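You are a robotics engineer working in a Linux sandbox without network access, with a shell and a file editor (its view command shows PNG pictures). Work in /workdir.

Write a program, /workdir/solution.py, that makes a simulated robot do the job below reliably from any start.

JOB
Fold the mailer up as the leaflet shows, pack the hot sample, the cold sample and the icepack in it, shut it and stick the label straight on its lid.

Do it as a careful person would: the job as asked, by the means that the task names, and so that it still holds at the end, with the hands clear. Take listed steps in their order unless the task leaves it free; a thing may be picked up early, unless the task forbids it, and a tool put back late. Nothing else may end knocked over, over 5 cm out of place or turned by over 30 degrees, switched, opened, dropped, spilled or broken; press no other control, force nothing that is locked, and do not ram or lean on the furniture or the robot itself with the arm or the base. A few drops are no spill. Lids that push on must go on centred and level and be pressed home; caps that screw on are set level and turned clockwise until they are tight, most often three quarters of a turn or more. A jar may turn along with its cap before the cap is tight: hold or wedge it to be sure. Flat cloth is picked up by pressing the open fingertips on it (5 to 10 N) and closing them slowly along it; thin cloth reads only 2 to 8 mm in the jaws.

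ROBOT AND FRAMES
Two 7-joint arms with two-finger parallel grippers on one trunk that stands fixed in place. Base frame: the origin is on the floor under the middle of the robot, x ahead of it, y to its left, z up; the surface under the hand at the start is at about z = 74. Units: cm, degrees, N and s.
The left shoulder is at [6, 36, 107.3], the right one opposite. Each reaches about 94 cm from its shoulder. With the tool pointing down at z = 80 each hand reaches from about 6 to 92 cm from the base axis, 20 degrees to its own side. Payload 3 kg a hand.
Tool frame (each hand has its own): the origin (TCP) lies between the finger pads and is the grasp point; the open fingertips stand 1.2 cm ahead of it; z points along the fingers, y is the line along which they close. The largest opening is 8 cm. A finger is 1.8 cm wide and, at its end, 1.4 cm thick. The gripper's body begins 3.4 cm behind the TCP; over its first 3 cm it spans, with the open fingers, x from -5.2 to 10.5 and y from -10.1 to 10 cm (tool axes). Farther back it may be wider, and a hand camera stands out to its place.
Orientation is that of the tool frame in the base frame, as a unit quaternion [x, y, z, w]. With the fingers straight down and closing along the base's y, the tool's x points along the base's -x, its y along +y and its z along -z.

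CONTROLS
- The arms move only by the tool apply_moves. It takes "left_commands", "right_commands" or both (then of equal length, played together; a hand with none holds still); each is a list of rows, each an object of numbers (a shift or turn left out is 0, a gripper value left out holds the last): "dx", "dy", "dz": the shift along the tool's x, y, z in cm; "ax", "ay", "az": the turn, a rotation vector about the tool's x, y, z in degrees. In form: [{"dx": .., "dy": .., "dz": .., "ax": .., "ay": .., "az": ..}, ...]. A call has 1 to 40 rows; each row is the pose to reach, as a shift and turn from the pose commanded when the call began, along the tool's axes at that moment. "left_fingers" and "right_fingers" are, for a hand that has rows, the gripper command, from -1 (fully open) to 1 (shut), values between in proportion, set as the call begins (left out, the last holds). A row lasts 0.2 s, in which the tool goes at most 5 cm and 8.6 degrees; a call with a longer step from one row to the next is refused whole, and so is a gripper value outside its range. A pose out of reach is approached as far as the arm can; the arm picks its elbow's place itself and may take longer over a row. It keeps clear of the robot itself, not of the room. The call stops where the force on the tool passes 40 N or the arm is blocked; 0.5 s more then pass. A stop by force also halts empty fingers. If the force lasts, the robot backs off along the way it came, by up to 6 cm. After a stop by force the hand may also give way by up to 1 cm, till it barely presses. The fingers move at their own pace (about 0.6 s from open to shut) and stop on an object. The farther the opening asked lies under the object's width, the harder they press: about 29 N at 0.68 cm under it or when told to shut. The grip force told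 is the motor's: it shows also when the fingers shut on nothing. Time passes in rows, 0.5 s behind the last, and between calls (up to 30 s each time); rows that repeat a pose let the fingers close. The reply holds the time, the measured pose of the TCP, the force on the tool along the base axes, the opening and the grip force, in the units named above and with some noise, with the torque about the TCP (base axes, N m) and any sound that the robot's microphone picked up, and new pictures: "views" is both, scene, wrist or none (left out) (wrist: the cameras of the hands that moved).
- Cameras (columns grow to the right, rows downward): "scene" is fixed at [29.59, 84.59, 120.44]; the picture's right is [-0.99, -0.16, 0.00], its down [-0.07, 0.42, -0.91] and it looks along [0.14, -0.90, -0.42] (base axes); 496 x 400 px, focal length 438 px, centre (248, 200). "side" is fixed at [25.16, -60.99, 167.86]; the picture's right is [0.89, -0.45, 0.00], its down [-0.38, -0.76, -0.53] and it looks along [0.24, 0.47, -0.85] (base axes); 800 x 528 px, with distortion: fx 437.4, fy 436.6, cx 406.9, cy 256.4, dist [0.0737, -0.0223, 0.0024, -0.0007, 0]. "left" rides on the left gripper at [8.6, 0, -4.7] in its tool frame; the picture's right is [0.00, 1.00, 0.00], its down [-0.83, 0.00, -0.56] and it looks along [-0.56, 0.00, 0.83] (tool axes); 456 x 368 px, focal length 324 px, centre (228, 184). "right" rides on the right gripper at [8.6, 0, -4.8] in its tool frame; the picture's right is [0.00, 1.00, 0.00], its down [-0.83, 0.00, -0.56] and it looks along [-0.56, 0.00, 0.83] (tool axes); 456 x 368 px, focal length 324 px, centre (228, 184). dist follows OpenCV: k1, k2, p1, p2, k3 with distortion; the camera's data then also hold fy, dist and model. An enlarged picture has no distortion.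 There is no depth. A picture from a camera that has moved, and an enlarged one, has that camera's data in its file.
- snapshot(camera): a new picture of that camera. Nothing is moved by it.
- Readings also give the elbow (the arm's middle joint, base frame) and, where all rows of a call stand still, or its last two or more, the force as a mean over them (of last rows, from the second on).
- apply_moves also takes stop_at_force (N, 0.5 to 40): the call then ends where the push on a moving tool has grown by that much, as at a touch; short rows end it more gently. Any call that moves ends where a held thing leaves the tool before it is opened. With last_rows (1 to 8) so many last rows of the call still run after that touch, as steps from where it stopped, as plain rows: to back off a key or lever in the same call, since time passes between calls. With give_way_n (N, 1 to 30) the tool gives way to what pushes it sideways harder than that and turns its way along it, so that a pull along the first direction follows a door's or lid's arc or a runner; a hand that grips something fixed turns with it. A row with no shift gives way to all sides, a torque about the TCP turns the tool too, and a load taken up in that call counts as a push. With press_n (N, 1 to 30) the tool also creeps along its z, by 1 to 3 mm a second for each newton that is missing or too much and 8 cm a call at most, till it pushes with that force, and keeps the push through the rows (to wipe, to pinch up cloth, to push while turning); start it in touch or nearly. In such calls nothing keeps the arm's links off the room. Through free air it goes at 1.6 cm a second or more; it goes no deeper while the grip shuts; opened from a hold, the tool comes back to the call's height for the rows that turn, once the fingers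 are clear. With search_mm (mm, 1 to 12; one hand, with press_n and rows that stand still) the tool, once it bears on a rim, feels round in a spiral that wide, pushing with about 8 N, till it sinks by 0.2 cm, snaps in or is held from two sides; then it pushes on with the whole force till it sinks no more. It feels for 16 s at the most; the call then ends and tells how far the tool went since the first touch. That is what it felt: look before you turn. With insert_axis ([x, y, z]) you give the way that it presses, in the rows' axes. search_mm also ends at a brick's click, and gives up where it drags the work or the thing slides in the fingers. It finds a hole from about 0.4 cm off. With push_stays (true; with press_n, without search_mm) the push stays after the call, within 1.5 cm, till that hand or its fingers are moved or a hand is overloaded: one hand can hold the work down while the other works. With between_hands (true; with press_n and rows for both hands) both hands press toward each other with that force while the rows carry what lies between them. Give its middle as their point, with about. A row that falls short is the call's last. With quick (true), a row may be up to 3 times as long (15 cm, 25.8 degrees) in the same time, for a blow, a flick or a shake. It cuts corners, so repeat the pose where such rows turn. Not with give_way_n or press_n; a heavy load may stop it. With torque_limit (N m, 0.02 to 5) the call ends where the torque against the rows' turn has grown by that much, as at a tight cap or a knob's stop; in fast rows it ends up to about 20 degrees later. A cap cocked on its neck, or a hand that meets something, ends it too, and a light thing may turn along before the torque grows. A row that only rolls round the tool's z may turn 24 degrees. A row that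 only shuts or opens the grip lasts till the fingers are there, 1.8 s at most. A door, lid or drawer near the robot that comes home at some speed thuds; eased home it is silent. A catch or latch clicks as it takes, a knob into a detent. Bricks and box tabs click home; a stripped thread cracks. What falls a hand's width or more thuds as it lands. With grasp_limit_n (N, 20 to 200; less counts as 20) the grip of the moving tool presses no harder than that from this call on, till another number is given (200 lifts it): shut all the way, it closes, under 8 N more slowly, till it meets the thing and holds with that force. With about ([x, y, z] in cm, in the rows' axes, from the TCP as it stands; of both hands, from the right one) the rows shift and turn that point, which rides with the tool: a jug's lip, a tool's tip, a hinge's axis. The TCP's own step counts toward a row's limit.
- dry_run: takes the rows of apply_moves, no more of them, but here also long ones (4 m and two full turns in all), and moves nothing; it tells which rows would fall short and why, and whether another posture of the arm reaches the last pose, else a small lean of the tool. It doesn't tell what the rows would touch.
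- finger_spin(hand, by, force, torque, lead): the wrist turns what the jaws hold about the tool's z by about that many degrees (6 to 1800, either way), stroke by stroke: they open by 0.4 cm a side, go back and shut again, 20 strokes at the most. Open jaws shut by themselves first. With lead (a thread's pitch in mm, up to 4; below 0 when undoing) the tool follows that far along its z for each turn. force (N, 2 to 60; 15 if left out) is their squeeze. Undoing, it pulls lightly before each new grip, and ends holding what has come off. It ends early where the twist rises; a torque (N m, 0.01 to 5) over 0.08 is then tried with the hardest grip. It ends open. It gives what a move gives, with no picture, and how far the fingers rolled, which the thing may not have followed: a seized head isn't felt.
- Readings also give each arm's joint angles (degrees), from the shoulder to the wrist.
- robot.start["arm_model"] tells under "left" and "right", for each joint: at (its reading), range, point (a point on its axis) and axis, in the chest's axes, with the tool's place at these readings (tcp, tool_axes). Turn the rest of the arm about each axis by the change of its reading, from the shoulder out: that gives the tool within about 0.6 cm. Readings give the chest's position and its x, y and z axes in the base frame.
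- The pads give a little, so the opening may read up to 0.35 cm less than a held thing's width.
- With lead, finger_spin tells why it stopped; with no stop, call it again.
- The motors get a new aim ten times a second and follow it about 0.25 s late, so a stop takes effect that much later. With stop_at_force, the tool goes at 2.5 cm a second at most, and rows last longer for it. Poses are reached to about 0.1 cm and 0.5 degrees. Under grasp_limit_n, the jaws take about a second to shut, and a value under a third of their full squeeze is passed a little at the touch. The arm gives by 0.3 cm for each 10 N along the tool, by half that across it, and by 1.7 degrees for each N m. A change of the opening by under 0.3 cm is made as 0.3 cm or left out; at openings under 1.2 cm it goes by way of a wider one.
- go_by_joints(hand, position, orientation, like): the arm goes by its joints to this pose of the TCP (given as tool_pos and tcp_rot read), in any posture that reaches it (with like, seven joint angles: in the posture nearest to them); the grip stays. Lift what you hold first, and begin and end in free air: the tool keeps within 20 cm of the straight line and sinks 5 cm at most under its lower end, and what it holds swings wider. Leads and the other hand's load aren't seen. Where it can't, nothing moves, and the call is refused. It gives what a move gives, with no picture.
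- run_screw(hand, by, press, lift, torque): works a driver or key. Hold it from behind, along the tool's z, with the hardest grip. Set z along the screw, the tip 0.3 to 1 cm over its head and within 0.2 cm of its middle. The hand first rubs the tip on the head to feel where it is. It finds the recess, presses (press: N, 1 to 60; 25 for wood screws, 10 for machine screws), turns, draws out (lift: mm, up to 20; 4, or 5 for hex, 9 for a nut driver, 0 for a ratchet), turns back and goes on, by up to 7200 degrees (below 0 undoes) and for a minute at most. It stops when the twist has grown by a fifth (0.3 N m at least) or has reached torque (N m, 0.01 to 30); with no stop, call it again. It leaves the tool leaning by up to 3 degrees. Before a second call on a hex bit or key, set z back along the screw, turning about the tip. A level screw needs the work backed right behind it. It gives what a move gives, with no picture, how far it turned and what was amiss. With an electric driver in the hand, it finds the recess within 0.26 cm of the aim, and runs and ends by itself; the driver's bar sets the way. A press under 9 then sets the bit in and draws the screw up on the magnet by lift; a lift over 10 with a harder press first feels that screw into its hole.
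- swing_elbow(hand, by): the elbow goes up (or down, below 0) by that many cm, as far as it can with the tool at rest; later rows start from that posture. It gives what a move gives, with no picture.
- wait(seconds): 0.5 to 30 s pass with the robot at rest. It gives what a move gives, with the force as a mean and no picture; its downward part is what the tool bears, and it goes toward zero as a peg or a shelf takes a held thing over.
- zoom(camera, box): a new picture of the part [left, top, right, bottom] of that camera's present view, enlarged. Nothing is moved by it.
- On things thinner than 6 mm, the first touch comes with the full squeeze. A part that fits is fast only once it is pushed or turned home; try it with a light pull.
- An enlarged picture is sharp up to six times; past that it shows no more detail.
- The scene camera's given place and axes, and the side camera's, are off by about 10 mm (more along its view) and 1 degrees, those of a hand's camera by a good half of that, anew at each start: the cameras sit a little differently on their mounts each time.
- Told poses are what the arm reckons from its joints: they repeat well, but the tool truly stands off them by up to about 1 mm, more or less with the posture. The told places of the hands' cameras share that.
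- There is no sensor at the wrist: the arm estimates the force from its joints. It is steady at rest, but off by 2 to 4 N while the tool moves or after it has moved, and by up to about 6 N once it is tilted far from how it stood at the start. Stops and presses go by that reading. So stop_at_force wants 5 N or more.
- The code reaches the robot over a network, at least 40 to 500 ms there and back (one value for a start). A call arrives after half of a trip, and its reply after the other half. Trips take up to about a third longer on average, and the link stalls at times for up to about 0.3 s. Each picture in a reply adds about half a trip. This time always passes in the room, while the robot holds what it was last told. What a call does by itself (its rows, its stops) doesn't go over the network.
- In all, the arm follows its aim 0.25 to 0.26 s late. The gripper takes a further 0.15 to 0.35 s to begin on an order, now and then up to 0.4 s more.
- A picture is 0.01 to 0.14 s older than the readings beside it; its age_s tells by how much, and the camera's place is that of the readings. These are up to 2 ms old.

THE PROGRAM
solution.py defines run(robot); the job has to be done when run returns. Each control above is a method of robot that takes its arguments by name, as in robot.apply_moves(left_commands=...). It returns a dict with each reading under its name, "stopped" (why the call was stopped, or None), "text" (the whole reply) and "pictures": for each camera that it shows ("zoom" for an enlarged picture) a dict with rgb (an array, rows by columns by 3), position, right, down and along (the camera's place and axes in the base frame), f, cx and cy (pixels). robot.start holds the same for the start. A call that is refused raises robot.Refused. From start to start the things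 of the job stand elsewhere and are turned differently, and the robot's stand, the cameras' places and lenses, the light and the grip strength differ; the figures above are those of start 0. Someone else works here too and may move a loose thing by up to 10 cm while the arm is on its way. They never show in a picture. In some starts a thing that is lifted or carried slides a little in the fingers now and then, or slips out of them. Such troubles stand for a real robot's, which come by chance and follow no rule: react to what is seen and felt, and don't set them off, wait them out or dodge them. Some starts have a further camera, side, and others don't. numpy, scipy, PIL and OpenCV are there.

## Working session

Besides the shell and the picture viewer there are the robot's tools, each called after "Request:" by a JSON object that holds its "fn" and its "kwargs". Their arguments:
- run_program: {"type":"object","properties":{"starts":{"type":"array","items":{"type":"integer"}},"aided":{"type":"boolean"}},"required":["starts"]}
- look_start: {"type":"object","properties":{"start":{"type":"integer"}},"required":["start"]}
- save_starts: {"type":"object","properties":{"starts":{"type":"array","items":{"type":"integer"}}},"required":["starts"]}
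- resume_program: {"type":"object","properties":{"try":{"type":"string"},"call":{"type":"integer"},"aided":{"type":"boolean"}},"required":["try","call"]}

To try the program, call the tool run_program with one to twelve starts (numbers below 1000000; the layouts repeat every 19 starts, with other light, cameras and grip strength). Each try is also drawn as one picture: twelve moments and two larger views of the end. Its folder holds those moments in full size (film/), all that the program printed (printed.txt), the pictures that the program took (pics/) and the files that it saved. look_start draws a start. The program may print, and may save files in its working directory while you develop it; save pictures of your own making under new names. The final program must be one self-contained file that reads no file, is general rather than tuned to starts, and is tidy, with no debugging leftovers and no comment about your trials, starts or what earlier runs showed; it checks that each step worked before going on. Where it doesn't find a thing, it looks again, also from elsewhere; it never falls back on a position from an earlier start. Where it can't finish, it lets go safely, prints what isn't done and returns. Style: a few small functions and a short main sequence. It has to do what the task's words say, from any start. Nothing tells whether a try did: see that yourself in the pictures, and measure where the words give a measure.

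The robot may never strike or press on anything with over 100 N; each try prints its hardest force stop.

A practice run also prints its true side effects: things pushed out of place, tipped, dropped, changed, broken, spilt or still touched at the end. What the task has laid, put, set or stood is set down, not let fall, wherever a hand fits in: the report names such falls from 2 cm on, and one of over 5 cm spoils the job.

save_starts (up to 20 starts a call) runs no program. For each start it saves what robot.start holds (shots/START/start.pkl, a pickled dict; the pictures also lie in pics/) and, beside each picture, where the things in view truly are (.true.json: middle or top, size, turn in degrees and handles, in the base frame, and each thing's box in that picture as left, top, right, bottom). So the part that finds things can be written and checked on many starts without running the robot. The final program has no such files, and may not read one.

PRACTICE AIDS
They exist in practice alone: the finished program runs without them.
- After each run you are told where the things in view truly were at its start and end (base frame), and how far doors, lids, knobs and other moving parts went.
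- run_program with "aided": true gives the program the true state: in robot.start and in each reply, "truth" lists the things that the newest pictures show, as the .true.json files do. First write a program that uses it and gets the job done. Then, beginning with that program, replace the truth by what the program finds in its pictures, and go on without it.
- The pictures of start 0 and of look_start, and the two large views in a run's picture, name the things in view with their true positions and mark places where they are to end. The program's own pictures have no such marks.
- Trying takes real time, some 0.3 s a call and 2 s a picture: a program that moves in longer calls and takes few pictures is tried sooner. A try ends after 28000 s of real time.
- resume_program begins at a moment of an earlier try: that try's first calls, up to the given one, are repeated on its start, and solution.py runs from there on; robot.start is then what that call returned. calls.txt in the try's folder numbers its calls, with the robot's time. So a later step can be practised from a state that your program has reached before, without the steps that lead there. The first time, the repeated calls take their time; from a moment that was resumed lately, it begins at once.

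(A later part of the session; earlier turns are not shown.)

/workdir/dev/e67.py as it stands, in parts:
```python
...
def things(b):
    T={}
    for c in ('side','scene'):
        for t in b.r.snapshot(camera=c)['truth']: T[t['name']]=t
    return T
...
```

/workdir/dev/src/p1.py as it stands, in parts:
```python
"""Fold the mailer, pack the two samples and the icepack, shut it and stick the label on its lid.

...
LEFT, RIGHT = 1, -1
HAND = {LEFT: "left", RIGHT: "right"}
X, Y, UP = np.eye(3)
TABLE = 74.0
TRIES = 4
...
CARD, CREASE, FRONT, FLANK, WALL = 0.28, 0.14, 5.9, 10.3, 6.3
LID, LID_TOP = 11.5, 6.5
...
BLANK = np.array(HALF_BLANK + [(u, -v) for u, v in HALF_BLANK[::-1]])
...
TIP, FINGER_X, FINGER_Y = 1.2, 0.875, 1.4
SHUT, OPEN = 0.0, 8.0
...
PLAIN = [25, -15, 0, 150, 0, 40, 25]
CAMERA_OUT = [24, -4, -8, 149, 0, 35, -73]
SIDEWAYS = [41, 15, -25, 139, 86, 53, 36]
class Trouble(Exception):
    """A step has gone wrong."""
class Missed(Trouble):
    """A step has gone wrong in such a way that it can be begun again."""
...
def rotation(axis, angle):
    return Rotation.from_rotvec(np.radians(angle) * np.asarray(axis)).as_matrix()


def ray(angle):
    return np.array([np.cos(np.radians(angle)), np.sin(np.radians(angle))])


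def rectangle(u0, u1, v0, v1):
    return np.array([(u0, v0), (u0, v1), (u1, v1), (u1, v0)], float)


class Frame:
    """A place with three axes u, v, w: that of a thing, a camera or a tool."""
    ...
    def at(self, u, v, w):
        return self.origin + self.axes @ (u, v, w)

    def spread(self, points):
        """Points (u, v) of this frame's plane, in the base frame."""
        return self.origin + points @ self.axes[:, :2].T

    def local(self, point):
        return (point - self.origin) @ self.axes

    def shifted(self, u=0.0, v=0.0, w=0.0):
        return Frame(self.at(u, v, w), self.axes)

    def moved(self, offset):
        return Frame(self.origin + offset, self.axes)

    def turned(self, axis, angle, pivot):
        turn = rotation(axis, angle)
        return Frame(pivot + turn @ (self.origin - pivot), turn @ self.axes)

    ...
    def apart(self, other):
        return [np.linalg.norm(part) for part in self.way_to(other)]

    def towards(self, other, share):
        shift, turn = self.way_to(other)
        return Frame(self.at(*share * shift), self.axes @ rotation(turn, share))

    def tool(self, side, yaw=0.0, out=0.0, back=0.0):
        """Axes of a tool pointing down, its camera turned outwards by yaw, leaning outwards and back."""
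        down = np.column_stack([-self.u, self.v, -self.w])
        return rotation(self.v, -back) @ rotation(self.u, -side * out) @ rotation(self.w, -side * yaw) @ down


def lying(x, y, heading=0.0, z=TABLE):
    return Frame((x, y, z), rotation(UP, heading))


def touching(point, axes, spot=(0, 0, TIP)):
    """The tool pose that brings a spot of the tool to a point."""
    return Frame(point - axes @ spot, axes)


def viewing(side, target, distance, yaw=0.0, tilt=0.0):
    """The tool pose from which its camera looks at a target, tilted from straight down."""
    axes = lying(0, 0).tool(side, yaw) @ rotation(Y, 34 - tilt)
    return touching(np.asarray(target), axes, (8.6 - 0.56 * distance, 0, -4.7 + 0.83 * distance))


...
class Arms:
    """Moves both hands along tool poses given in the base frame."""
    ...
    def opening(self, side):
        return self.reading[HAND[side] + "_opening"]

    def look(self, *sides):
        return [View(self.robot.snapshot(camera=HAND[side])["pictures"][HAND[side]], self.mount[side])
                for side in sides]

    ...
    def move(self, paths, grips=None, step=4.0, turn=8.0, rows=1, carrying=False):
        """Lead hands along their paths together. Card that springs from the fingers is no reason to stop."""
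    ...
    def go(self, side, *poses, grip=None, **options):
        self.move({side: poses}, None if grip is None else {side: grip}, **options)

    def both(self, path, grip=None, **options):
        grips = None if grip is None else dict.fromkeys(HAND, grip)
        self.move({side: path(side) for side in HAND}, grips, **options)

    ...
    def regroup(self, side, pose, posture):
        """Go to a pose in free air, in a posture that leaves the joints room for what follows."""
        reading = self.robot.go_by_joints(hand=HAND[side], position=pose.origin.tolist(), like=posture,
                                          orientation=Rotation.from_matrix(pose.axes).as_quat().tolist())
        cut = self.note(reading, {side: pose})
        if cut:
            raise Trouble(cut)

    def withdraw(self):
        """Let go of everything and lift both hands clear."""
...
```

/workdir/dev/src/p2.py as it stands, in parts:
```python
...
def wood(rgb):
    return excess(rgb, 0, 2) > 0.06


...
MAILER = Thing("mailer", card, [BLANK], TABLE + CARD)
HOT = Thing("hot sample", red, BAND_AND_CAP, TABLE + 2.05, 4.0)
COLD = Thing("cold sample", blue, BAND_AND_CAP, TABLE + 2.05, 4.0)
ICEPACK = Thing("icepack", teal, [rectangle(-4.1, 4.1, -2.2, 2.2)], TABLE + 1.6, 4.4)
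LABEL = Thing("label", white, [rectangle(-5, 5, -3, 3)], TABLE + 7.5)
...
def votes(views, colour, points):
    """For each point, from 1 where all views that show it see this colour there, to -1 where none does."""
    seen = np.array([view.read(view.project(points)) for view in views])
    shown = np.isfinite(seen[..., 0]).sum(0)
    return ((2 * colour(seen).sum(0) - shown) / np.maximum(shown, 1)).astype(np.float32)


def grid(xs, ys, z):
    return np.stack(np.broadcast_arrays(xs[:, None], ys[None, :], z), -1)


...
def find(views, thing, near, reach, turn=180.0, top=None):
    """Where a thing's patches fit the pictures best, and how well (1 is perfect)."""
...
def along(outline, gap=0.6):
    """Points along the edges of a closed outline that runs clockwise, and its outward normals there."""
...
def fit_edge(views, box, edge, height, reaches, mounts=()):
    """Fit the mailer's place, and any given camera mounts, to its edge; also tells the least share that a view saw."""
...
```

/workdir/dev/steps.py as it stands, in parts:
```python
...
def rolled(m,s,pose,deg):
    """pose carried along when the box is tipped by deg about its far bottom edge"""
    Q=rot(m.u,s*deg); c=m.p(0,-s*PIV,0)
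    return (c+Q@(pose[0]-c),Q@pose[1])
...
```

View /tmp/e.png

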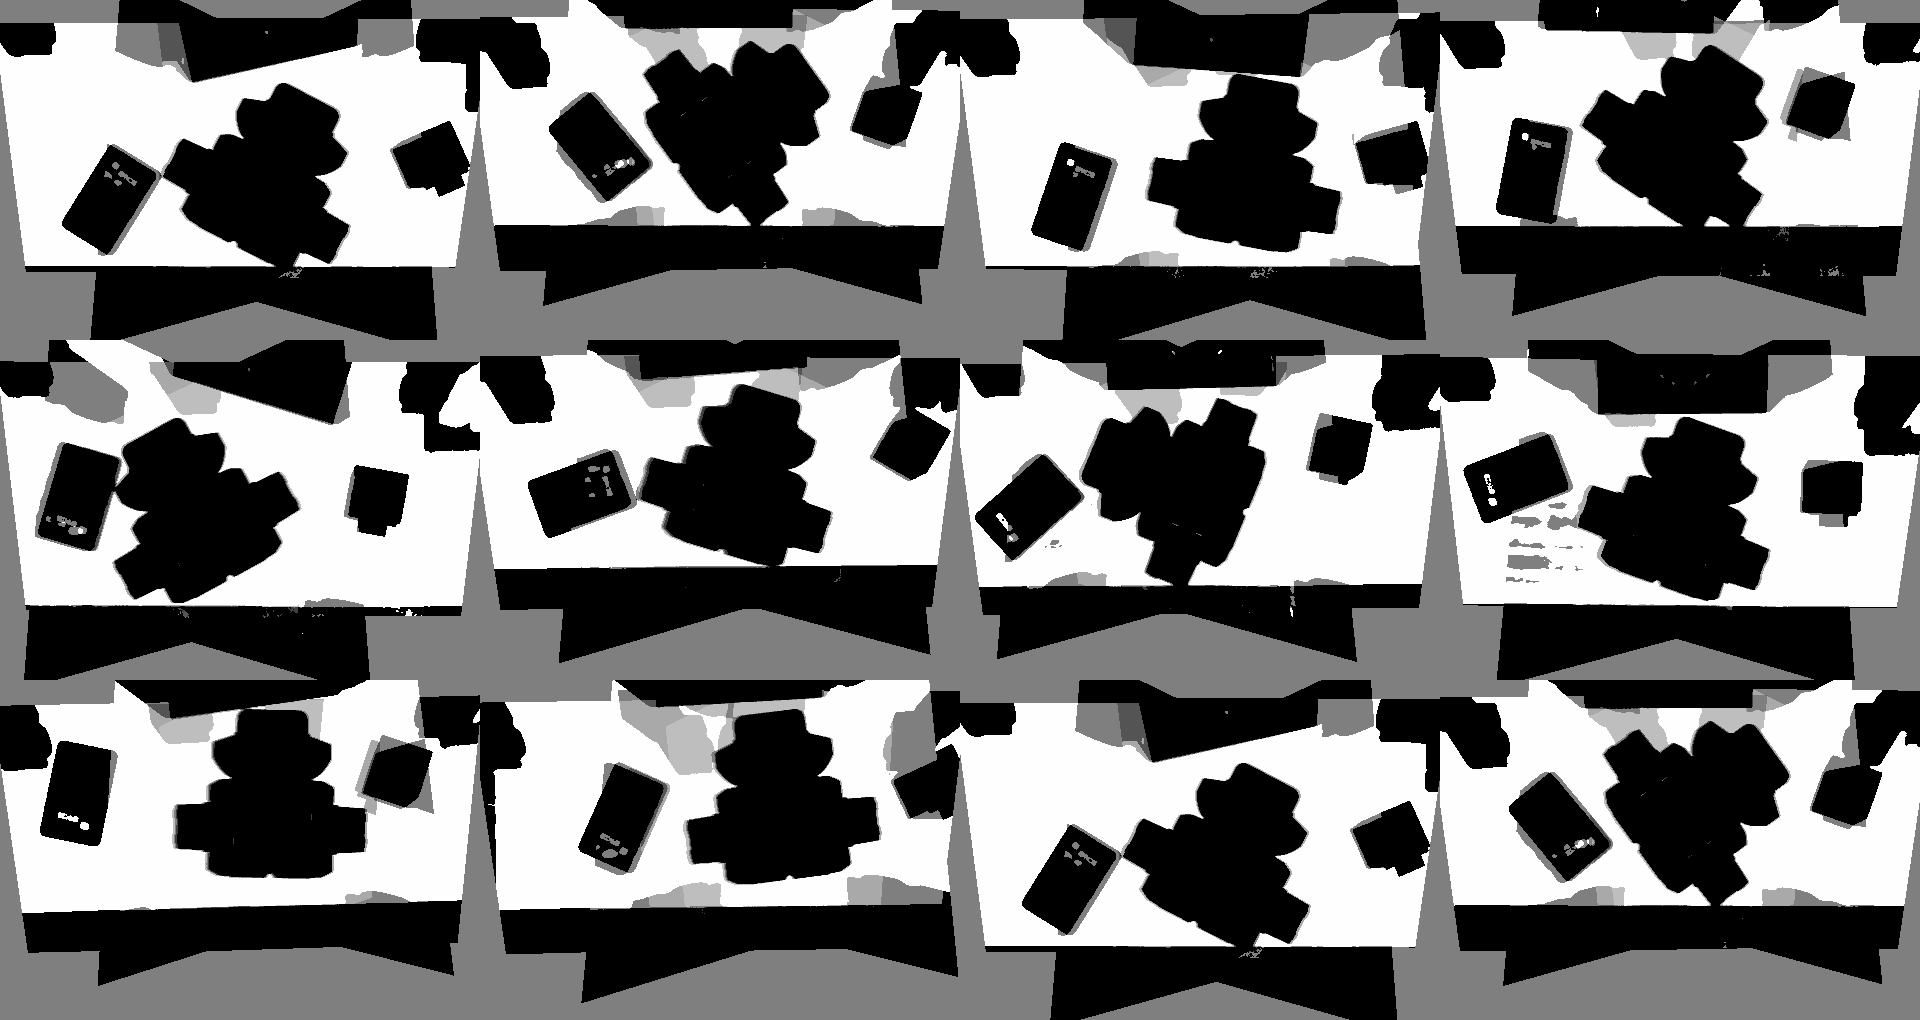

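```bash
cd /workdir/dev/src; sed -i 's/return excess(rgb, 0, 2) > 0.06/return excess(rgb, 0, 2) > 0.05/' p2.py; cat > p3.py <<'E'
# ------------------------------------------------------------------------------------------------- room on the table

HAND_PLAN = np.array([(-5.2, -2), (-5.2, 2), (-3, 10.2), (3, 10.2), (11, 2), (11, -2), (3, -10.2), (-3, -10.2)])


class Room:
    """The table's near edge, and how far each spot on the table is from what stands there besides the mailer."""
    CELL, CORNER = 0.25, np.array([5, -60])

    def __init__(self, views, blank):
        xs, ys = np.arange(self.CORNER[0], 100, self.CELL), np.arange(self.CORNER[1], 60, self.CELL)
        bare = votes(views, wood, grid(xs, ys, TABLE))
        begins = (bare[4:] - bare[:-4] > 1.5)[:, abs(ys) < 35]
        if begins.any(0).mean() < 0.3:
            raise Missed("the table's edge was not seen")
        self.edge = np.median(xs[begins.argmax(0) + 3][begins.any(0)])
        taken = np.uint8((bare == -1) & (xs > self.edge + 1)[:, None])
        cv2.fillPoly(taken, [np.int32((blank.spread(BLANK)[:, :2] - self.CORNER)[:, ::-1] / self.CELL + 0.5)], 0)
        taken = cv2.morphologyEx(taken, cv2.MORPH_OPEN, np.ones((9, 9)))
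        self.free = self.CELL * (distance_transform_edt(1 - taken) - distance_transform_edt(taken))

    def crowding(self, places, outline, margin=1.5):
        """For places (x, y, heading): by how much the outline there comes nearer to other things than the margin."""
        u, v = np.vstack([outline, along(outline, 1.0)[0]]).T
        x, y, heading = np.moveaxis(np.asarray(places, float), -1, 0)[..., None]
        cos, sin = ray(heading)
        cells = [(x + cos * u - sin * v - self.CORNER[0]) / self.CELL, (y + sin * u + cos * v - self.CORNER[1]) / self.CELL]
        return (margin - map_coordinates(self.free, cells, order=1, mode="nearest").min(-1)).clip(0)

    def lane(self, *needs):
        """The y, as near the robot's middle as may be, at which each outline has room at its x."""
        ys = np.arange(-12, 6.1, 0.5)
        crowded = sum(self.crowding([(x, y, 0) for y in ys], outline) ** 2 for x, outline in needs)
        return ys[(crowded + 0.05 * abs(ys)).argmin()]

    def route(self, start, goal):
        """Places by which the flat blank gets from start to goal, with a bend that keeps it off other things."""
        start, goal = np.array(start), np.array(goal)
        bends = np.array([(start + goal) / 2 + (dx, dy, turn * (goal - start)[2]) for dx in range(-8, 9, 2)
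                          for dy in range(-10, 11, 2) for turn in (-0.5, -0.25, 0, 0.25, 0.5)])
        routes = np.concatenate([np.linspace(start, bends, 7, axis=1)[:, 1:], np.linspace(bends, goal, 7, axis=1)[:, 1:]], 1)
        lengths = sum(np.linalg.norm((bends - end) * (1, 1, 0.3), axis=1) for end in (start, goal))
        return routes[((self.crowding(routes, BLANK) ** 2).sum(1) + 0.2 * lengths).argmin()]

    def hand_yaw(self, side, spots):
        """The turn of an upright hand, camera outwards if it may be, with which it has room all along these spots."""
        yaws = np.arange(85, -66, -10)
        places = [[(*spot[:2], 180 - side * yaw) for spot in spots] for yaw in yaws]
        return yaws[(self.crowding(places, HAND_PLAN).max(1) - 0.002 * yaws).argmin()]


class Job:
    """What the steps share: the arms, the room on the table, the mailer's place and the number of the attempt."""

    def __init__(self, robot):
        self.arms, self.room, self.box, self.attempt = Arms(robot), None, None, 0


E
cat > p4.py <<'E'
# -------------------------------------------------------------------------------------------------- finding the things

BOX_EDGE = along(rectangle(-6.04, 6.04, -10.44, 10.44))
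BOX_FRONT = tuple(part[BOX_EDGE[0][:, 0] < 4] for part in BOX_EDGE)


def slanted_views(arms, blank):
    arms.both(lambda side: [viewing(side, blank.at(6, 0, 0) + 5 * side * Y, 44, 85, 32)], OPEN)
    return arms.look(LEFT, RIGHT)


def survey(job):
    """Find the flat blank, true up the hand cameras on its outline and map the table."""
    arms, x = job.arms, (47, 54, 42, 50)[job.attempt]
    arms.mount = {side: np.zeros(6) for side in HAND}
    arms.both(lambda side: [viewing(side, (x, 20 * side, TABLE), 56, 0, 10)], OPEN)
    views = arms.look(LEFT, RIGHT)
    blank, quality = find(views, MAILER, lying(x, 0), 35)
    if quality < 0.6:
        raise Missed("the flat mailer was not found")
    views += slanted_views(arms, blank)
    job.box, seen = fit_edge(views, blank, along(BLANK), CARD, (20, 10, 4, 3), list(arms.mount.values()))
    if seen < 0.4:
        raise Missed("the mailer's outline does not fit the pictures")
    job.room = Room(views, job.box)


def locate_blank(job):
    views = slanted_views(job.arms, job.box)
    job.box, seen = fit_edge(views, find(views, MAILER, job.box, 20)[0], along(BLANK), CARD, (10, 4, 3))
    if seen < 0.4:
        raise Missed("the flat mailer was not found")


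def confirm_blank(job):
    """With the hands about to touch it, see that the blank still lies where it was."""
    points, normals = along(BLANK)
    views = job.arms.look(LEFT, RIGHT)
    card_outside = votes(views, card, job.box.spread(points + 0.7 * normals)) > 0
    wood_inside = votes(views, wood, job.box.spread(points - 0.7 * normals)) > 0
    if card_outside.sum() + wood_inside.sum() > 12:
        raise Missed("the mailer has been moved")


def watching(box, side):
    """A pose from which a hand keeps the upright box in sight and is out of the other's way."""
    return viewing(side, box.at(0, 0, 3), 46, 65, 46)


def locate_box(job, *sides):
    """Update the upright box's place from the watching hands' pictures."""
    box, seen = fit_edge(job.arms.look(*sides), job.box, BOX_FRONT, LID_TOP, (60, 60, 20, 6, 3))
    if seen < 0.4:
        raise Missed("the box was not seen")
    job.box = box


def search(arms, side, thing, spots, least):
    """Look for a thing from above one spot after another."""
    for x, y in spots:
        arms.go(side, viewing(side, (x, y, thing.top), 36, 0, 5), grip=OPEN)
        place, quality = find(arms.look(side), thing, lying(x, y), 24)
        if quality > least:
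            return place
    raise Trouble(f"the {thing.name} was not found")


# ------------------------------------------------------------------------------------------------ front and back wall

FOLDING_PLAN = np.array([(-12, -33), (-12, 15), (-6, 23.6), (6, 23.6), (12, 15), (15, -33)])
ROLLING_PLAN = np.array([(4, -24), (4, 23.6), (7, 23.6), (30, 14), (38, -24)])
PACKING_PLAN = np.array([(-10, -24), (-10, 19), (8, 19), (16, 14), (16, -24)])


def stations(room):
    """Where the box is while its walls are creased, its right and left ears are folded, and its sides are rolled."""
    xs = room.edge + 9.2, max(38, room.edge + 9.2), max(42, room.edge + 9.2), max(31.6, room.edge - 3.4)
    y = room.lane(*zip(xs, (BLANK, FOLDING_PLAN, BLANK, ROLLING_PLAN)))
    return [lying(x, y) for x in xs]


def shove(job, goal):
    """Slide the blank with a shut gripper standing in each notch between back ear and wing."""
    arms, box = job.arms, job.box
    route = [lying(*place) for place in job.room.route((box.x, box.y, box.heading), (goal.x + 1.5, goal.y, 0))]
    yaw = {side: job.room.hand_yaw(side, [place.at(13.3, 14.35 * side, 0) for place in [box] + route]) for side in HAND}

    def peg(place, side, height=0.05):
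        return touching(place.at(13.3, 14.35 * side, height), goal.tool(side, yaw[side]))

    arms.both(lambda side: [peg(box, side, 14)], SHUT)
    arms.both(lambda side: [peg(box, side, 1.0)])
    confirm_blank(job)
    arms.both(lambda side: [peg(box, side)], step=0.25)
    arms.both(lambda side: [peg(place, side) for place in route + [goal.shifted(-0.6), goal]], step=1.2, turn=3)
    arms.both(lambda side: [peg(goal, side, 14)])
    job.box = goal


def square_up(job):
    """Bring the blank square to the table's edge, with the front wall jutting out over it."""
    goal = stations(job.room)[0]
    if job.attempt:
        locate_blank(job)
    for _ in range(TRIES):
        shift, turn = goal.apart(job.box)
        if shift < 1.3 and turn < 4:
            return
        shove(job, goal)
        locate_blank(job)
    raise Trouble("the blank would not slide into place")


def on_tuck(box, height, u=26.5, v=-7):
    return touching(box.at(u, v, height), box.tool(RIGHT, 90, 23), (FINGER_X, 0, TIP))


def pinch_front_wall(job):
    """The right hand holds the tuck flap down; the left lifts the front wall by its edge and pinches it."""
    arms, box = job.arms, job.box

    def under_edge(u, height, lean):
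        return touching(box.at(u, 7, height), box.tool(LEFT, 90, 0, lean), (0, -OPEN / 2, -0.4))

    arms.move({RIGHT: [on_tuck(box, 12), on_tuck(box, 0.9)],
               LEFT: [Frame(box.at(-8, 7, 12), box.tool(LEFT, 90)), under_edge(-13.3, 3, 17)]}, {RIGHT: SHUT, LEFT: OPEN})
    confirm_blank(job)
    arms.go(RIGHT, on_tuck(box, -0.2), on_tuck(box, -0.2), step=0.2)
    arms.go(LEFT, under_edge(-12.7, 0, 17), step=1)
    arms.go(LEFT, under_edge(-12.1, 0, 17), under_edge(-11.9, 0.6, 22), under_edge(-11.7, 1.6, 31),
            under_edge(-11.4, 3.4, 44), step=0.3, turn=3)
    arms.pinch(LEFT, failure=Missed)


def on_front_wall(box, crease, floor, fold):
    """The left hand's pinch, with the floor raised by an angle about its back crease, and the front wall folded."""
    u, w = np.array(crease) + 2 * FRONT * ray(180 - floor) + 3.65 * ray(180 - floor - fold)
    return Frame(box.at(u, 7, w), box.tool(LEFT, 90, 0, 90 - floor - fold))


def raise_walls(job):
    """Swing the floor over onto the lid to crease the back wall, and set it down with the front wall upright."""
    square_up(job)
    pinch_front_wall(job)
    arms, box = job.arms, job.box

    def swung(angle):
        lift = np.interp(angle, [0, 15, 100, 130], [0, 3, 3, 0])
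        crease = (FRONT + WALL + np.interp(angle, [120, 150], [0, -2.5]), CREASE) + WALL * ray(180 - lift)
        return on_front_wall(box, crease, angle + lift, np.interp(angle, [0, 30, 60, 100, 140], [36, 30, 20, 8, 0]))

    def lowered(angle):
        return on_front_wall(box, (FRONT, 0.24), angle, np.interp(angle, [0, 30, 80], [90, 50, 14]))

    arms.go(LEFT, *map(swung, range(15, 111, 5)), carrying=True)
    arms.go(RIGHT, on_tuck(box, 2), on_tuck(box, 9, v=-12), on_tuck(box, 16, 20, -28))
    arms.go(LEFT, *map(swung, (115, 120, 125, 128, 131, 134, 136, 138, 140, 141, 142, 143, 144, 144)), carrying=True)
    arms.go(LEFT, *map(swung, range(139, 79, -5)), *map(lowered, range(80, -1, -5)), carrying=True)


# -------------------------------------------------------------------------------------------------------------- ears

def holding(box, side, fold=90.0, press=0.0):
    """The pinch on the front wall by which a hand holds the box, pressing it down by so much."""
    pose = Frame(box.at(-FRONT, 6.6 * side, 5.0), box.tool(side, 90, 30))
    return pose.turned(box.v, fold - 90, box.at(-FRONT, 0, CREASE)).moved(-press * UP)


def carry(job, goal):
    """Move the box in the left hand's first pinch, and press it onto the table."""
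    def pinch(box, height):
        return on_front_wall(box, (FRONT, 0.24 + height), 0, 90)

    job.arms.go(LEFT, pinch(job.box, 0.7), pinch(goal, 0.7), pinch(goal, 0.1), step=1.5, turn=3, carrying=True)
    job.arms.go(LEFT, pinch(goal, -0.25), step=0.2)
    job.box = goal


def hand_over(arms, box, side, fold=90.0):
    """Pinch the front wall with this hand, then let go with the other."""
    pose = holding(box, side, fold)
    arms.go(side, pose.shifted(w=-4.2), grip=2.5)
    arms.go(side, pose.shifted(w=-1.5), step=2)
    arms.go(side, pose, step=0.3)
    arms.pinch(side)
    arms.go(-side, *[arms.aim[-side]] * 4, arms.aim[-side].shifted(w=-4.2), grip=2.5)


def park(arms, box, side):
    pose = arms.aim[side]
    arms.go(side, pose.moved(max(0, TABLE + 11 - pose.origin[2]) * UP), Frame(box.at(3, 25 * side, 18), pose.axes))


def fold_back_ear(arms, box, side):
    """Sweep the ear of the leaning back wall inwards with one finger."""
    up_wall, off_wall = ray(64), ray(154)

    def sweep(angle, gap=0.0):
        (cos, sin), early = ray(angle), np.interp(angle, [25, 80], [1, 0])
        u = FRONT + 4.1 * sin * off_wall[0] + 2.8 * up_wall[0] + gap
        axes = rotation(box.v, 15 * early) @ box.tool(side, max(90 - angle, 0)) @ rotation(Y, -27 * early)
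        return touching(box.at(u, side * (9.98 + 4.1 * cos), 2.6 + 0.5 * early), axes, (0, FINGER_Y * side, TIP))

    start = sweep(0, 1.3)
    arms.regroup(side, Frame(box.at(7, 24 * side, 18), box.tool(side, 90)), CAMERA_OUT)
    arms.go(side, start.shifted(w=-5).moved(3 * side * box.v + 3 * UP), start.shifted(w=-4), grip=3)
    arms.go(side, start, *map(sweep, np.arange(7.5, 136, 7.5)), step=1.5)
    arms.go(side, *map(sweep, (120, 105, 90, 80)), sweep(80).moved(6 * UP))


def fold_front_ear(arms, box, side):
    """Sweep the front wall's ear inwards with the shut fingers."""
    def sweep(angle, gap=0.0, up=0.0):
        cos, sin = ray(angle)
        off = FINGER_X * abs(cos) + 1.7 * abs(sin) + CARD / 2 + gap
        spot = box.at(-FRONT + 3.7 * sin - off * cos, side * (9.98 + 3.7 * cos + off * sin), 2.6 + up)
        return touching(spot, box.tool(side))

    arms.go(side, sweep(0, 1.2, 6), sweep(0, 1.2), *map(sweep, range(10, 151, 10)), grip=SHUT)
    arms.go(side, *map(sweep, (120, 100, 80, 60)), sweep(60, up=7))
    park(arms, box, side)


def fold_right_ears(job):
    carry(job, stations(job.room)[1])
    fold_back_ear(job.arms, job.box, RIGHT)
    fold_front_ear(job.arms, job.box, RIGHT)


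def fold_left_ears(job):
    carry(job, stations(job.room)[2])
    arms, box = job.arms, job.box
    arms.regroup(RIGHT, Frame(box.at(-2, -20, 18), box.tool(RIGHT, 90)), CAMERA_OUT)
    hand_over(arms, box, RIGHT)
    park(arms, box, LEFT)
    arms.go(RIGHT, holding(box, RIGHT, 90, 0.35), step=0.2)
    fold_back_ear(arms, box, LEFT)
    fold_front_ear(arms, box, LEFT)


# -------------------------------------------------------------------------------------------------------- side walls

def tipped(box, angle=87.0):
    """The box tipped about its floor's back crease, so that it lies on its back wall."""
    return box.turned(box.v, angle, box.at(FRONT, 0, CREASE))


def tipping(upright, on_back, angles):
    return [tipped(upright.towards(on_back, np.interp(angle, [10, 70], [0, 1])), angle) for angle in angles]


def lay_on_back(job):
    """Lay the box on its back wall, so that the side flaps stand free of the table."""
    arms, goal = job.arms, stations(job.room)[3]
    arms.regroup(LEFT, Frame(job.box.at(-3, 25, 22), job.box.tool(LEFT)), PLAIN)
    boxes = tipping(job.box, goal.shifted(2), np.linspace(5, 87, 17))
    arms.go(RIGHT, *[holding(box, RIGHT, 91, 0.12) for box in boxes], step=2, carrying=True)
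    arms.go(RIGHT, holding(boxes[-1], RIGHT, 92, 0.2), holding(tipped(goal), RIGHT, 92, 0.2), step=0.5, carrying=True)
    job.box = goal


def leaning(box, side, out, back):
    return rotation(box.u, -side * out) @ box.tool(side, 0, 0, back)


def against_flap(box, side, outer, top, inner, along_wall, u, back, out=0.0, gap=0.0):
    """One of the open fingers against the inner wall, with the side flap's three creases bent by these angles."""
    normal, axes = ray(outer + top + inner - 90), leaning(box, side, out, back)
    v, w = (6.32 * ray(outer) + 0.69 * ray(outer + top) + along_wall * ray(outer + top + inner)
            + (CARD / 2 + gap) * normal + (FLANK, CREASE))
    facing = np.clip(4 * (side * normal[0] * box.v + normal[1] * box.w) @ axes, -1, 1)
    spot = -FINGER_X * facing[0], -side * (3.8 + FINGER_Y / 2) - FINGER_Y / 2 * facing[1], TIP
    return touching(box.at(u, side * v, w), axes, spot)


def astride_wall(box, side, shift, height, width, back, out):
    """The fingers astride the side wall, the outer one's pad on the wall's outside."""
    corner = FINGER_X * abs(ray(back)[1])
    spot = box.at(-0.5, side * (FLANK + shift + corner * abs(ray(out)[1])), height + corner * ray(out)[0] * (width > 2))
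    return touching(spot, leaning(box, side, out, back), (0, side * width / 2, TIP))


def swing_flap_over(arms, box, side):
    """Fold the outer wall up against the ears and bend the inner wall over its top."""
    def bend(share):
        return against_flap(box, side, 90, 8 + 44 * share, 8, 3 + 1.5 * share, -3.8 + 2.8 * share, 70 - 40 * share, 52 * share)

    hold, box = box, box.shifted(w=0.15)
    start = against_flap(box, side, 0, 0, 0, 3, -3.8, 92, gap=2)
    arms.go(-side, holding(hold, -side, 84, 0.25), step=0.15, turn=2)
    arms.go(side, start.moved(12 * UP + 3 * side * box.v), start.moved(8 * UP), start, grip=7.6)
    arms.go(side, *[against_flap(box, side, a, min(a, 8), min(a, 8), 3, -3.8, 92) for a in range(0, 56, 5)], step=1)
    rising = [against_flap(box, side, a, 8, 8, 3, -3.8, np.interp(a, [55, 90], [92, 70])) for a in range(60, 91, 5)]
    arms.move({side: rising, -side: [holding(hold, -side, 85, 0.45)]}, step=1)
    arms.go(side, *map(bend, np.linspace(0, 1, 9)[1:]), step=1.2)


def squeeze_flap_in(arms, box, side):
    """Close the fingers on the side wall bit by bit, which rolls the inner wall down into the box."""
    box = box.shifted(w=0.15)
    arms.go(side, astride_wall(box, side, -0.1, 2.9, 7.6, 30, 52), astride_wall(box, side, -0.1, 2.9, 7.6, 26, 40), rows=2)
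    for shift, height, width, back, out in ((-0.1, 2.9, 6.6, 22, 33), (-0.1, 2.8, 5.7, 17, 24), (-0.1, 2.7, 4.7, 11, 14),
                                            (0.1, 2.5, 3.7, 5, 6), (0.1, 2.35, 2.8, 0, 4), (0.1, 2.3, 2.0, 0, 4)):
        arms.go(side, astride_wall(box, side, shift, height, width, back, out), grip=width, rows=2)


def lock_flap(arms, box, side):
    """Work the inner wall flat against the outer one, and rock it until its two tabs click into the floor."""
    def wall(back, out):
        return astride_wall(box, side, 0.14 + 0.012 * min(out, 0), 2.6, 1.0, back, out)

    clicks = arms.clicks
    arms.move({side: [astride_wall(box, side, 0.14, 2.5, 1.3, 0, 4)], -side: [holding(box, -side, 86, 0.6)]},
              {side: SHUT}, rows=5)
    for _ in range(TRIES):
        for _ in range(3):
            arms.go(side, wall(6, 4), wall(-2, 4), wall(0, 4), rows=2)
            if arms.opening(side) < 1.0:
                break
        for out in (-5, -10, -14):
            arms.go(side, wall(0, out), rows=3)
        if arms.clicks >= clicks + 2:
            arms.go(side, astride_wall(box, side, 0.14, 2.5, 1.0, 0, -8), grip=3, rows=3)
            return arms.go(side, astride_wall(box, side, 0.14, 8.2, 1.0, 22, 0), rows=3)
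    raise Trouble("the side wall's tabs did not click home")


def roll_side(arms, box, side):
    swing_flap_over(arms, box, side)
    squeeze_flap_in(arms, box, side)
    lock_flap(arms, box, side)


def roll_left_side(job):
    lay_on_back(job)
    roll_side(job.arms, tipped(job.box), LEFT)


def roll_right_side(job):
    arms, box = job.arms, tipped(job.box)
    arms.go(LEFT, holding(box, LEFT, 88).shifted(w=-6).moved(3 * box.v), grip=2.5)
    arms.go(RIGHT, holding(box, RIGHT, 89, 0.25))
    hand_over(arms, box, LEFT, 88)
    arms.go(RIGHT, arms.aim[RIGHT].moved(8 * UP - 6 * box.v))
    arms.regroup(RIGHT, Frame(job.box.at(8, -25, 24), job.box.tool(RIGHT)), PLAIN)
    roll_side(arms, box, RIGHT)


def stand_up(job):
    arms, goal = job.arms, lying(46, job.room.lane((46, PACKING_PLAN)))
    arms.go(RIGHT, arms.aim[RIGHT].moved(10 * UP - 8 * job.box.v))
    arms.regroup(RIGHT, Frame(goal.at(-3, -27, 26), goal.tool(RIGHT)), PLAIN)
    boxes = tipping(goal, job.box, np.linspace(87, 0, 18))
    arms.go(LEFT, *[holding(box, LEFT, 89) for box in boxes], step=2, carrying=True)
    job.box = goal


# ----------------------------------------------------------------------------------------------------------- packing

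def put_in(job, slot):
    """Lower what the left hand holds into the box, leaning the hand so that it clears the walls, and let go."""
    arms, box = job.arms, job.box

    def over(u, v, height):
        return touching(box.at(u, v, height), box.tool(LEFT, 0, -2 * slot, 6))

    arms.go(LEFT, over(-1.5, 15, 9.5), over(0, slot, 9.5), over(0, slot, 4), carrying=True)
    arms.go(LEFT, over(0, slot, 2.0 + 0.11 * abs(slot)), step=0.5, carrying=True)
    arms.go(LEFT, *[arms.aim[LEFT]] * 4, over(0, slot, 8.5), over(-1.5, 15, 8.5), over(-2, 26, 12),
            grip=arms.opening(LEFT) + 0.7)


def pack(job, thing, slot):
    arms, box = job.arms, job.box
    arms.go(RIGHT, watching(box, RIGHT), grip=OPEN)
    item = search(arms, LEFT, thing, [(50, 33), (62, 42), (42, 42), (48, 14)], 0.5)

    def grasp(height):
        return touching(item.origin + (height - 0.9) * UP, lying(0, 0).tool(LEFT, (20 - item.heading) % 180 - 20))

    arms.go(LEFT, grasp(7), grip=6.2)
    item, quality = find(arms.look(LEFT), thing, item, 3, 20)
    if quality < 0.5:
        raise Missed(f"the {thing.name} has been moved")
    arms.go(LEFT, grasp(2.5))
    arms.go(LEFT, grasp(0), step=0.8)
    arms.grip(SHUT, LEFT)
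    if abs(arms.opening(LEFT) - thing.width) > 0.5:
        raise Missed(f"the fingers did not get hold of the {thing.name}")
    beside = touching(box.at(-3, max(27, box.local(item.origin)[1] - 6), 9.5), box.tool(LEFT))
    arms.go(LEFT, grasp(5), beside, carrying=True)
    locate_box(job, RIGHT)
    put_in(job, slot)


# --------------------------------------------------------------------------------------------------------------- lid

def lidded(box, angle):
    """The box's frame carried along with the lid, which is shut at angle 0 and upright at 90."""
    return box.turned(box.v, angle - 90, box.at(FRONT, 0, WALL + CREASE))


def crease_tuck(job):
    """The left hand holds the box; the right pinches the tuck flap and bends it while it leans the lid back."""
    arms, box = job.arms, job.box

    def flap(lid_angle, bend, out=4.3):
        lid = lidded(box, lid_angle)
        crease = lid.at(FRONT, -3, WALL + CREASE + LID)
        return Frame(crease + out * lid.w, lid.tool(RIGHT, 90, 18)).turned(box.v, -bend, crease)

    arms.move({LEFT: [holding(box, LEFT, 90, 0.3)], RIGHT: [Frame(box.at(3, -14, 33), box.tool(RIGHT, 70, 10))]})
    arms.go(RIGHT, flap(90, 0, 10), flap(90, 0), grip=6)
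    arms.pinch(RIGHT)
    arms.go(RIGHT, *[flap(min(90 + bend * 0.5625, 135), bend) for bend in [*range(8, 121, 8), 120]])
    arms.go(RIGHT, *[flap(135 - 10 * share, 120 - 50 * share) for share in np.linspace(0, 1, 7)[1:]])
    arms.go(RIGHT, flap(125, 70), flap(125, 70), flap(120, 65, 10), grip=5)
    arms.go(RIGHT, Frame(box.at(3, -27, 28), box.tool(RIGHT, 60, 10)))
    arms.go(LEFT, *[arms.aim[LEFT]] * 3, arms.aim[LEFT].shifted(w=-5), Frame(box.at(-5, 22, 16), box.tool(LEFT, 30)), grip=3)


def on_wing(lid, side, bend, out):
    crease = lid.at(FRONT, 9.2 * side, 13.0)
    return Frame(crease + out * side * lid.v, lid.tool(side, -90, 55)).turned(side * lid.w, bend, crease)


def astride_lid(lid, side, out, forward):
    """The fingertips' middle so far outside a wing's crease and so far in front of the lid."""
    return touching(lid.at(FRONT - forward, side * (9.2 + out), 13.9), lid.tool(side, -90, 65), (FINGER_X, 0, TIP))


def behind_wing(lid, side, bend, gap=0.0):
    """The front finger against the outside of a wing that is bent by this angle."""
    (cos, sin), late = ray(bend), np.interp(bend, [80, 100], [0, 0.7])
    out, forward = (5.4 - late) * cos + CREASE * sin + gap, (5.4 - late) * sin - CREASE * cos - 3.15 + late
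    return astride_lid(lid, side, out, forward)


def squeezing(lid, side, width, depth=3.3):
    return astride_lid(lid, side, -depth, width / 2 - CARD / 2)


def crease_wings(job):
    """Bend both wings forward by a pinch, then push them on until the fingers can squeeze them onto the lid."""
    arms = job.arms
    arms.both(lambda side: [watching(job.box, side)], OPEN)
    locate_box(job, LEFT, RIGHT)
    lid = lidded(job.box, 110)
    for side in HAND:
        arms.regroup(side, on_wing(lid, side, 0, 13), SIDEWAYS)
    arms.both(lambda side: [on_wing(lid, side, 0, 4)], 5, step=3)
    arms.pinch(LEFT, RIGHT)
    arms.both(lambda side: [on_wing(lid, side, bend, 4) for bend in np.linspace(0, 62, 10)[1:]])
    arms.both(lambda side: [on_wing(lid, side, 62, 4)] * 2 + [on_wing(lid, side, bend, 8) for bend in np.linspace(62, 10, 8)]
              + [behind_wing(lid, side, 31, 1.5)], 4.9)
    arms.both(lambda side: [behind_wing(lid, side, bend) for bend in (31, *range(40, 121, 10))], step=1)
    for width, depth, grip in ((3.2, 3.0, 3.2), (2.0, 3.3, 2.0), (1.4, 3.3, 1.2), (0.8, 3.3, SHUT)):
        arms.both(lambda side: [squeezing(lid, side, width, depth)] * 3, grip)
    if not all(0.45 < arms.opening(side) < 1.0 for side in HAND):
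        raise Trouble("the wings are not folded onto the lid")


def bring_lid_forward(arms, box):
    """Bend the lid's own crease so far that the lid stays a little forward of upright, and let the wings spring out."""
    angles = [*np.linspace(110, 58, 8)[1:], 58, 58, *np.linspace(58, 83, 4)[1:]]
    arms.both(lambda side: [squeezing(lidded(box, angle), side, 0.8) for angle in angles])
    arms.both(lambda side: [squeezing(lidded(box, 83), side, 3.6, depth) for depth in (3.1, 3.1, 2, 1, 0, -1.5, -3)], 3.6)


def on_lid(angle, distance=7.0):
    return (FRONT, WALL + CREASE) + distance * ray(180 - angle) + CARD / 2 * ray(90 - angle)


def on_flap(angle, bend):
    return (FRONT, WALL + CREASE) + LID * ray(180 - angle) + 3 * ray(180 - angle + bend) + CARD / 2 * ray(90 - angle + bend)


def span(bend):
    return np.linalg.norm(on_lid(0) - on_flap(0, bend))


def tuck_in(arms, box):
    """With one finger on the lid and one on the tuck flap, bend the flap under, lead it inside and press the lid home."""
    def finger(side, spot, lean, width, out=0.0):
        axes = box.tool(side, -90, 65, lean)
        return touching(box.at(spot[0], side * (6.6 + out), spot[1]), axes, (-FINGER_X, -side * width / 2, TIP))

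    def front(side, angle, bend, up=0.0, out=0.0):
        return finger(side, on_flap(angle, bend) + (0, up), -25, -span(66), out)

    def across(side, angle, bend):
        du, dw = on_lid(angle) - on_flap(angle, bend)
        return finger(side, on_lid(angle), np.degrees(np.arctan2(dw, du)), span(bend))

    arms.both(lambda side: [front(side, 83, 60, 2, 6), front(side, 83, 60, 2)], span(66))
    arms.both(lambda side: [front(side, 78, 60), front(side, 70, 63), front(side, 62, 66), across(side, 55, 66)], step=1)
    for angle, bend in ((54, 80), (53, 95), (52, 108), (51, 120)):
        arms.both(lambda side: [across(side, angle, bend)] * 2, span(bend))
    arms.both(lambda side: [across(side, angle, 120) for angle in (45, 40, 35, 30, 26, 22)])
    arms.both(lambda side: [finger(side, on_lid(19), 16, 5.5)] * 3, 5.5)
    arms.both(lambda side: [finger(side, on_lid(17), 10, 7)] * 3, 7)
    arms.both(lambda side: [finger(side, on_lid(angle), 5, 7) for angle in (12, 8, 4, 2, 0, -2, -2)])
    arms.both(lambda side: [finger(side, on_lid(20), 5, 7), finger(side, on_lid(40), 0, 7, 10),
                            Frame(box.at(0, 24 * side, 22), box.tool(side, -60, 30))])


def check_shut(job, side):
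    """Seen from one side, no card may show over the far side of the lid or in front of the box."""
    clear = [job.box.at(u, -9.2 * side, LID_TOP + 2) for u in range(-5, 5)] + [job.box.at(-7, v, 0) for v in range(-8, 9, 2)]
    if (votes(job.arms.look(side), card, np.array(clear)) > 0).sum() > 2:
        raise Trouble("the lid is not down in the box")


def shut_lid(job):
    bring_lid_forward(job.arms, job.box)
    tuck_in(job.arms, job.box)
    job.arms.move({LEFT: [watching(job.box, LEFT)], RIGHT: [Frame(job.box.at(0, -30, 28), job.box.tool(RIGHT))]})
    locate_box(job, LEFT)
    check_shut(job, LEFT)


# ------------------------------------------------------------------------------------------------------------- label

def lower_pad(label, u, height, width, lean):
    """The right hand's nearer finger, with the spot of its pad that meets the label's end at this place."""
    return touching(label.at(u, 0, height), label.tool(RIGHT, 90, 0, lean), (0, width / 2, TIP - 1.5))


def label_end(label, free, angle, width=0.0, lean=42.0):
    """That pad at the label's near end, when so much of the label stands up from where it sticks by this angle."""
    cos, sin = ray(angle)
    return lower_pad(label, -5 + free - free * cos, free * sin, width, lean)


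def peel_label(job):
    """Lift the label's overhanging end with one finger, pinch it and peel the label off the feeder."""
    arms = job.arms
    label = search(arms, RIGHT, LABEL, [(53, -41), (62, -46), (46, -32)], 0.7)
    label = lying(label.x, label.y, (label.heading + 90) % 180 - 90, LABEL.top)
    under = label_end(label, 3.3, -10, 4.4)
    arms.go(RIGHT, under.shifted(w=-5).moved(5 * UP), under.shifted(w=-4), grip=4.4)
    seen, quality = find(arms.look(RIGHT), LABEL, label, 2, 10)
    if quality < 0.5 or label.apart(seen)[0] > 1:
        raise Missed("the label has been moved")
    arms.go(RIGHT, under, step=1.5)
    arms.go(RIGHT, *[label_end(label, 3.3, angle, 4.4) for angle in (0, 10, 20)], step=0.3)
    for angle, width in ((30, 2.8), (40, 1.3), (48, SHUT)):
        arms.go(RIGHT, label_end(label, 3.3, angle, width), grip=width, rows=4)
    arms.go(RIGHT, label_end(label, 11, 48), step=0.5)
    arms.go(RIGHT, label_end(label, 16, 48), step=1)
    left_behind = [label.at(u, v, 0) for u in range(-2, 3) for v in (-2.6, 2.6)]
    if (votes(arms.look(RIGHT), white, np.array(left_behind)) > 0).sum() > 4:
        raise Missed("the label did not come off the feeder")


def label_place(box):
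    return box.shifted(0, -2, LID_TOP)


def stick_label(job):
    """Lay the label on from its far end, pin it with the upper finger and open the lower one off its glue."""
    arms = job.arms
    arms.go(RIGHT, label_end(label_place(job.box), 10, 52, lean=45).moved(6 * UP))
    locate_box(job, LEFT)
    label = label_place(job.box).shifted(-0.3)

    def pinning(height, width, lean):
        return touching(label.at(0, 0, height), label.tool(RIGHT, 90, 0, lean), (0, -width / 2, TIP))

    laying = [label_end(label, *way, lean=45) for way in ((10, 52), (10, 45), (10, 35), (7.6, 34), (4.5, 37))]
    arms.go(RIGHT, laying[0].moved(6 * UP), laying[0].moved(UP))
    arms.go(RIGHT, *laying, step=0.4)
    arms.go(RIGHT, lower_pad(label, -4.05, 2.7, 2, 40), lower_pad(label, -4.15, 2.6, 4.2, 30),
            lower_pad(label, -4.25, 2.3, 4.2, 15), lower_pad(label, -4.35, 2.0, 4.2, -3), grip=4.2)
    arms.go(RIGHT, pinning(0.3, 4.2, -5), pinning(-0.35, 4.2, -6), pinning(-0.35, 4.2, -6), step=0.35)
    for width, lean in ((5.5, -5), (6.8, -4), (OPEN, -3)):
        arms.go(RIGHT, pinning(-0.35, width, lean), grip=width, rows=2)
    arms.go(RIGHT, pinning(4, OPEN, -3))


def press_label(job):
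    """Press the label on along its length, take the hands away and see that it is straight."""
    arms, label = job.arms, label_place(job.box)

    def dab(u, height):
        return touching(label.at(u, 0, height), label.tool(RIGHT, 90))

    for u in (3.3, 0, -3.3):
        arms.go(RIGHT, dab(u, 2.5), dab(u, 0.7), grip=SHUT, rows=2)
        arms.go(RIGHT, dab(u, -0.25), dab(u, -0.25), dab(u, 0.7), step=0.25)
    arms.go(RIGHT, dab(-3.3, 10), watching(job.box, RIGHT), grip=OPEN)
    locate_box(job, LEFT, RIGHT)
    seen, quality = find(arms.look(LEFT, RIGHT), LABEL, label_place(job.box), 5, 30, TABLE + LID_TOP)
    if quality < 0.7 or label_place(job.box).apart(seen)[1] > 5:
        raise Trouble("the label does not lie straight on the lid")
    check_shut(job, LEFT)


# --------------------------------------------------------------------------------------------------------------- job

STEPS = [
    ("find the mailer", survey),
    ("fold up the front and back walls", raise_walls),
    ("fold in the right ears", fold_right_ears),
    ("fold in the left ears", fold_left_ears),
    ("roll in the left side", roll_left_side),
    ("roll in the right side", roll_right_side),
    ("stand the box up", stand_up),
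    ("crease the tuck flap", crease_tuck),
    ("pack the hot sample", lambda job: pack(job, HOT, -5.1)),
    ("pack the cold sample", lambda job: pack(job, COLD, 0)),
    ("pack the icepack", lambda job: pack(job, ICEPACK, 5.1)),
    ("crease the wings", crease_wings),
    ("shut the lid", shut_lid),
    ("peel off the label", peel_label),
    ("stick the label on", stick_label),
    ("press the label on", press_label),
]


def do(job, step):
    """Carry out a step, beginning it again after a miss."""
    for job.attempt in range(TRIES):
        try:
            return step(job)
        except Missed:
            if job.attempt == TRIES - 1:
                raise
            job.arms.withdraw()


def run(robot):
    job = Job(robot)
    for done, (name, step) in enumerate(STEPS):
        try:
            do(job, step)
        except (Trouble, robot.Refused) as trouble:
            print(f"Could not {name}: {trouble}. Not done: {', '.join(name for name, _ in STEPS[done:])}.")
            return job.arms.withdraw()
E
cat p1.py p2.py p3.py p4.py > ../sol.py; python3 -m py_compile ../sol.py; wc -l ../sol.py
```

```text
1074 ../sol.py
```

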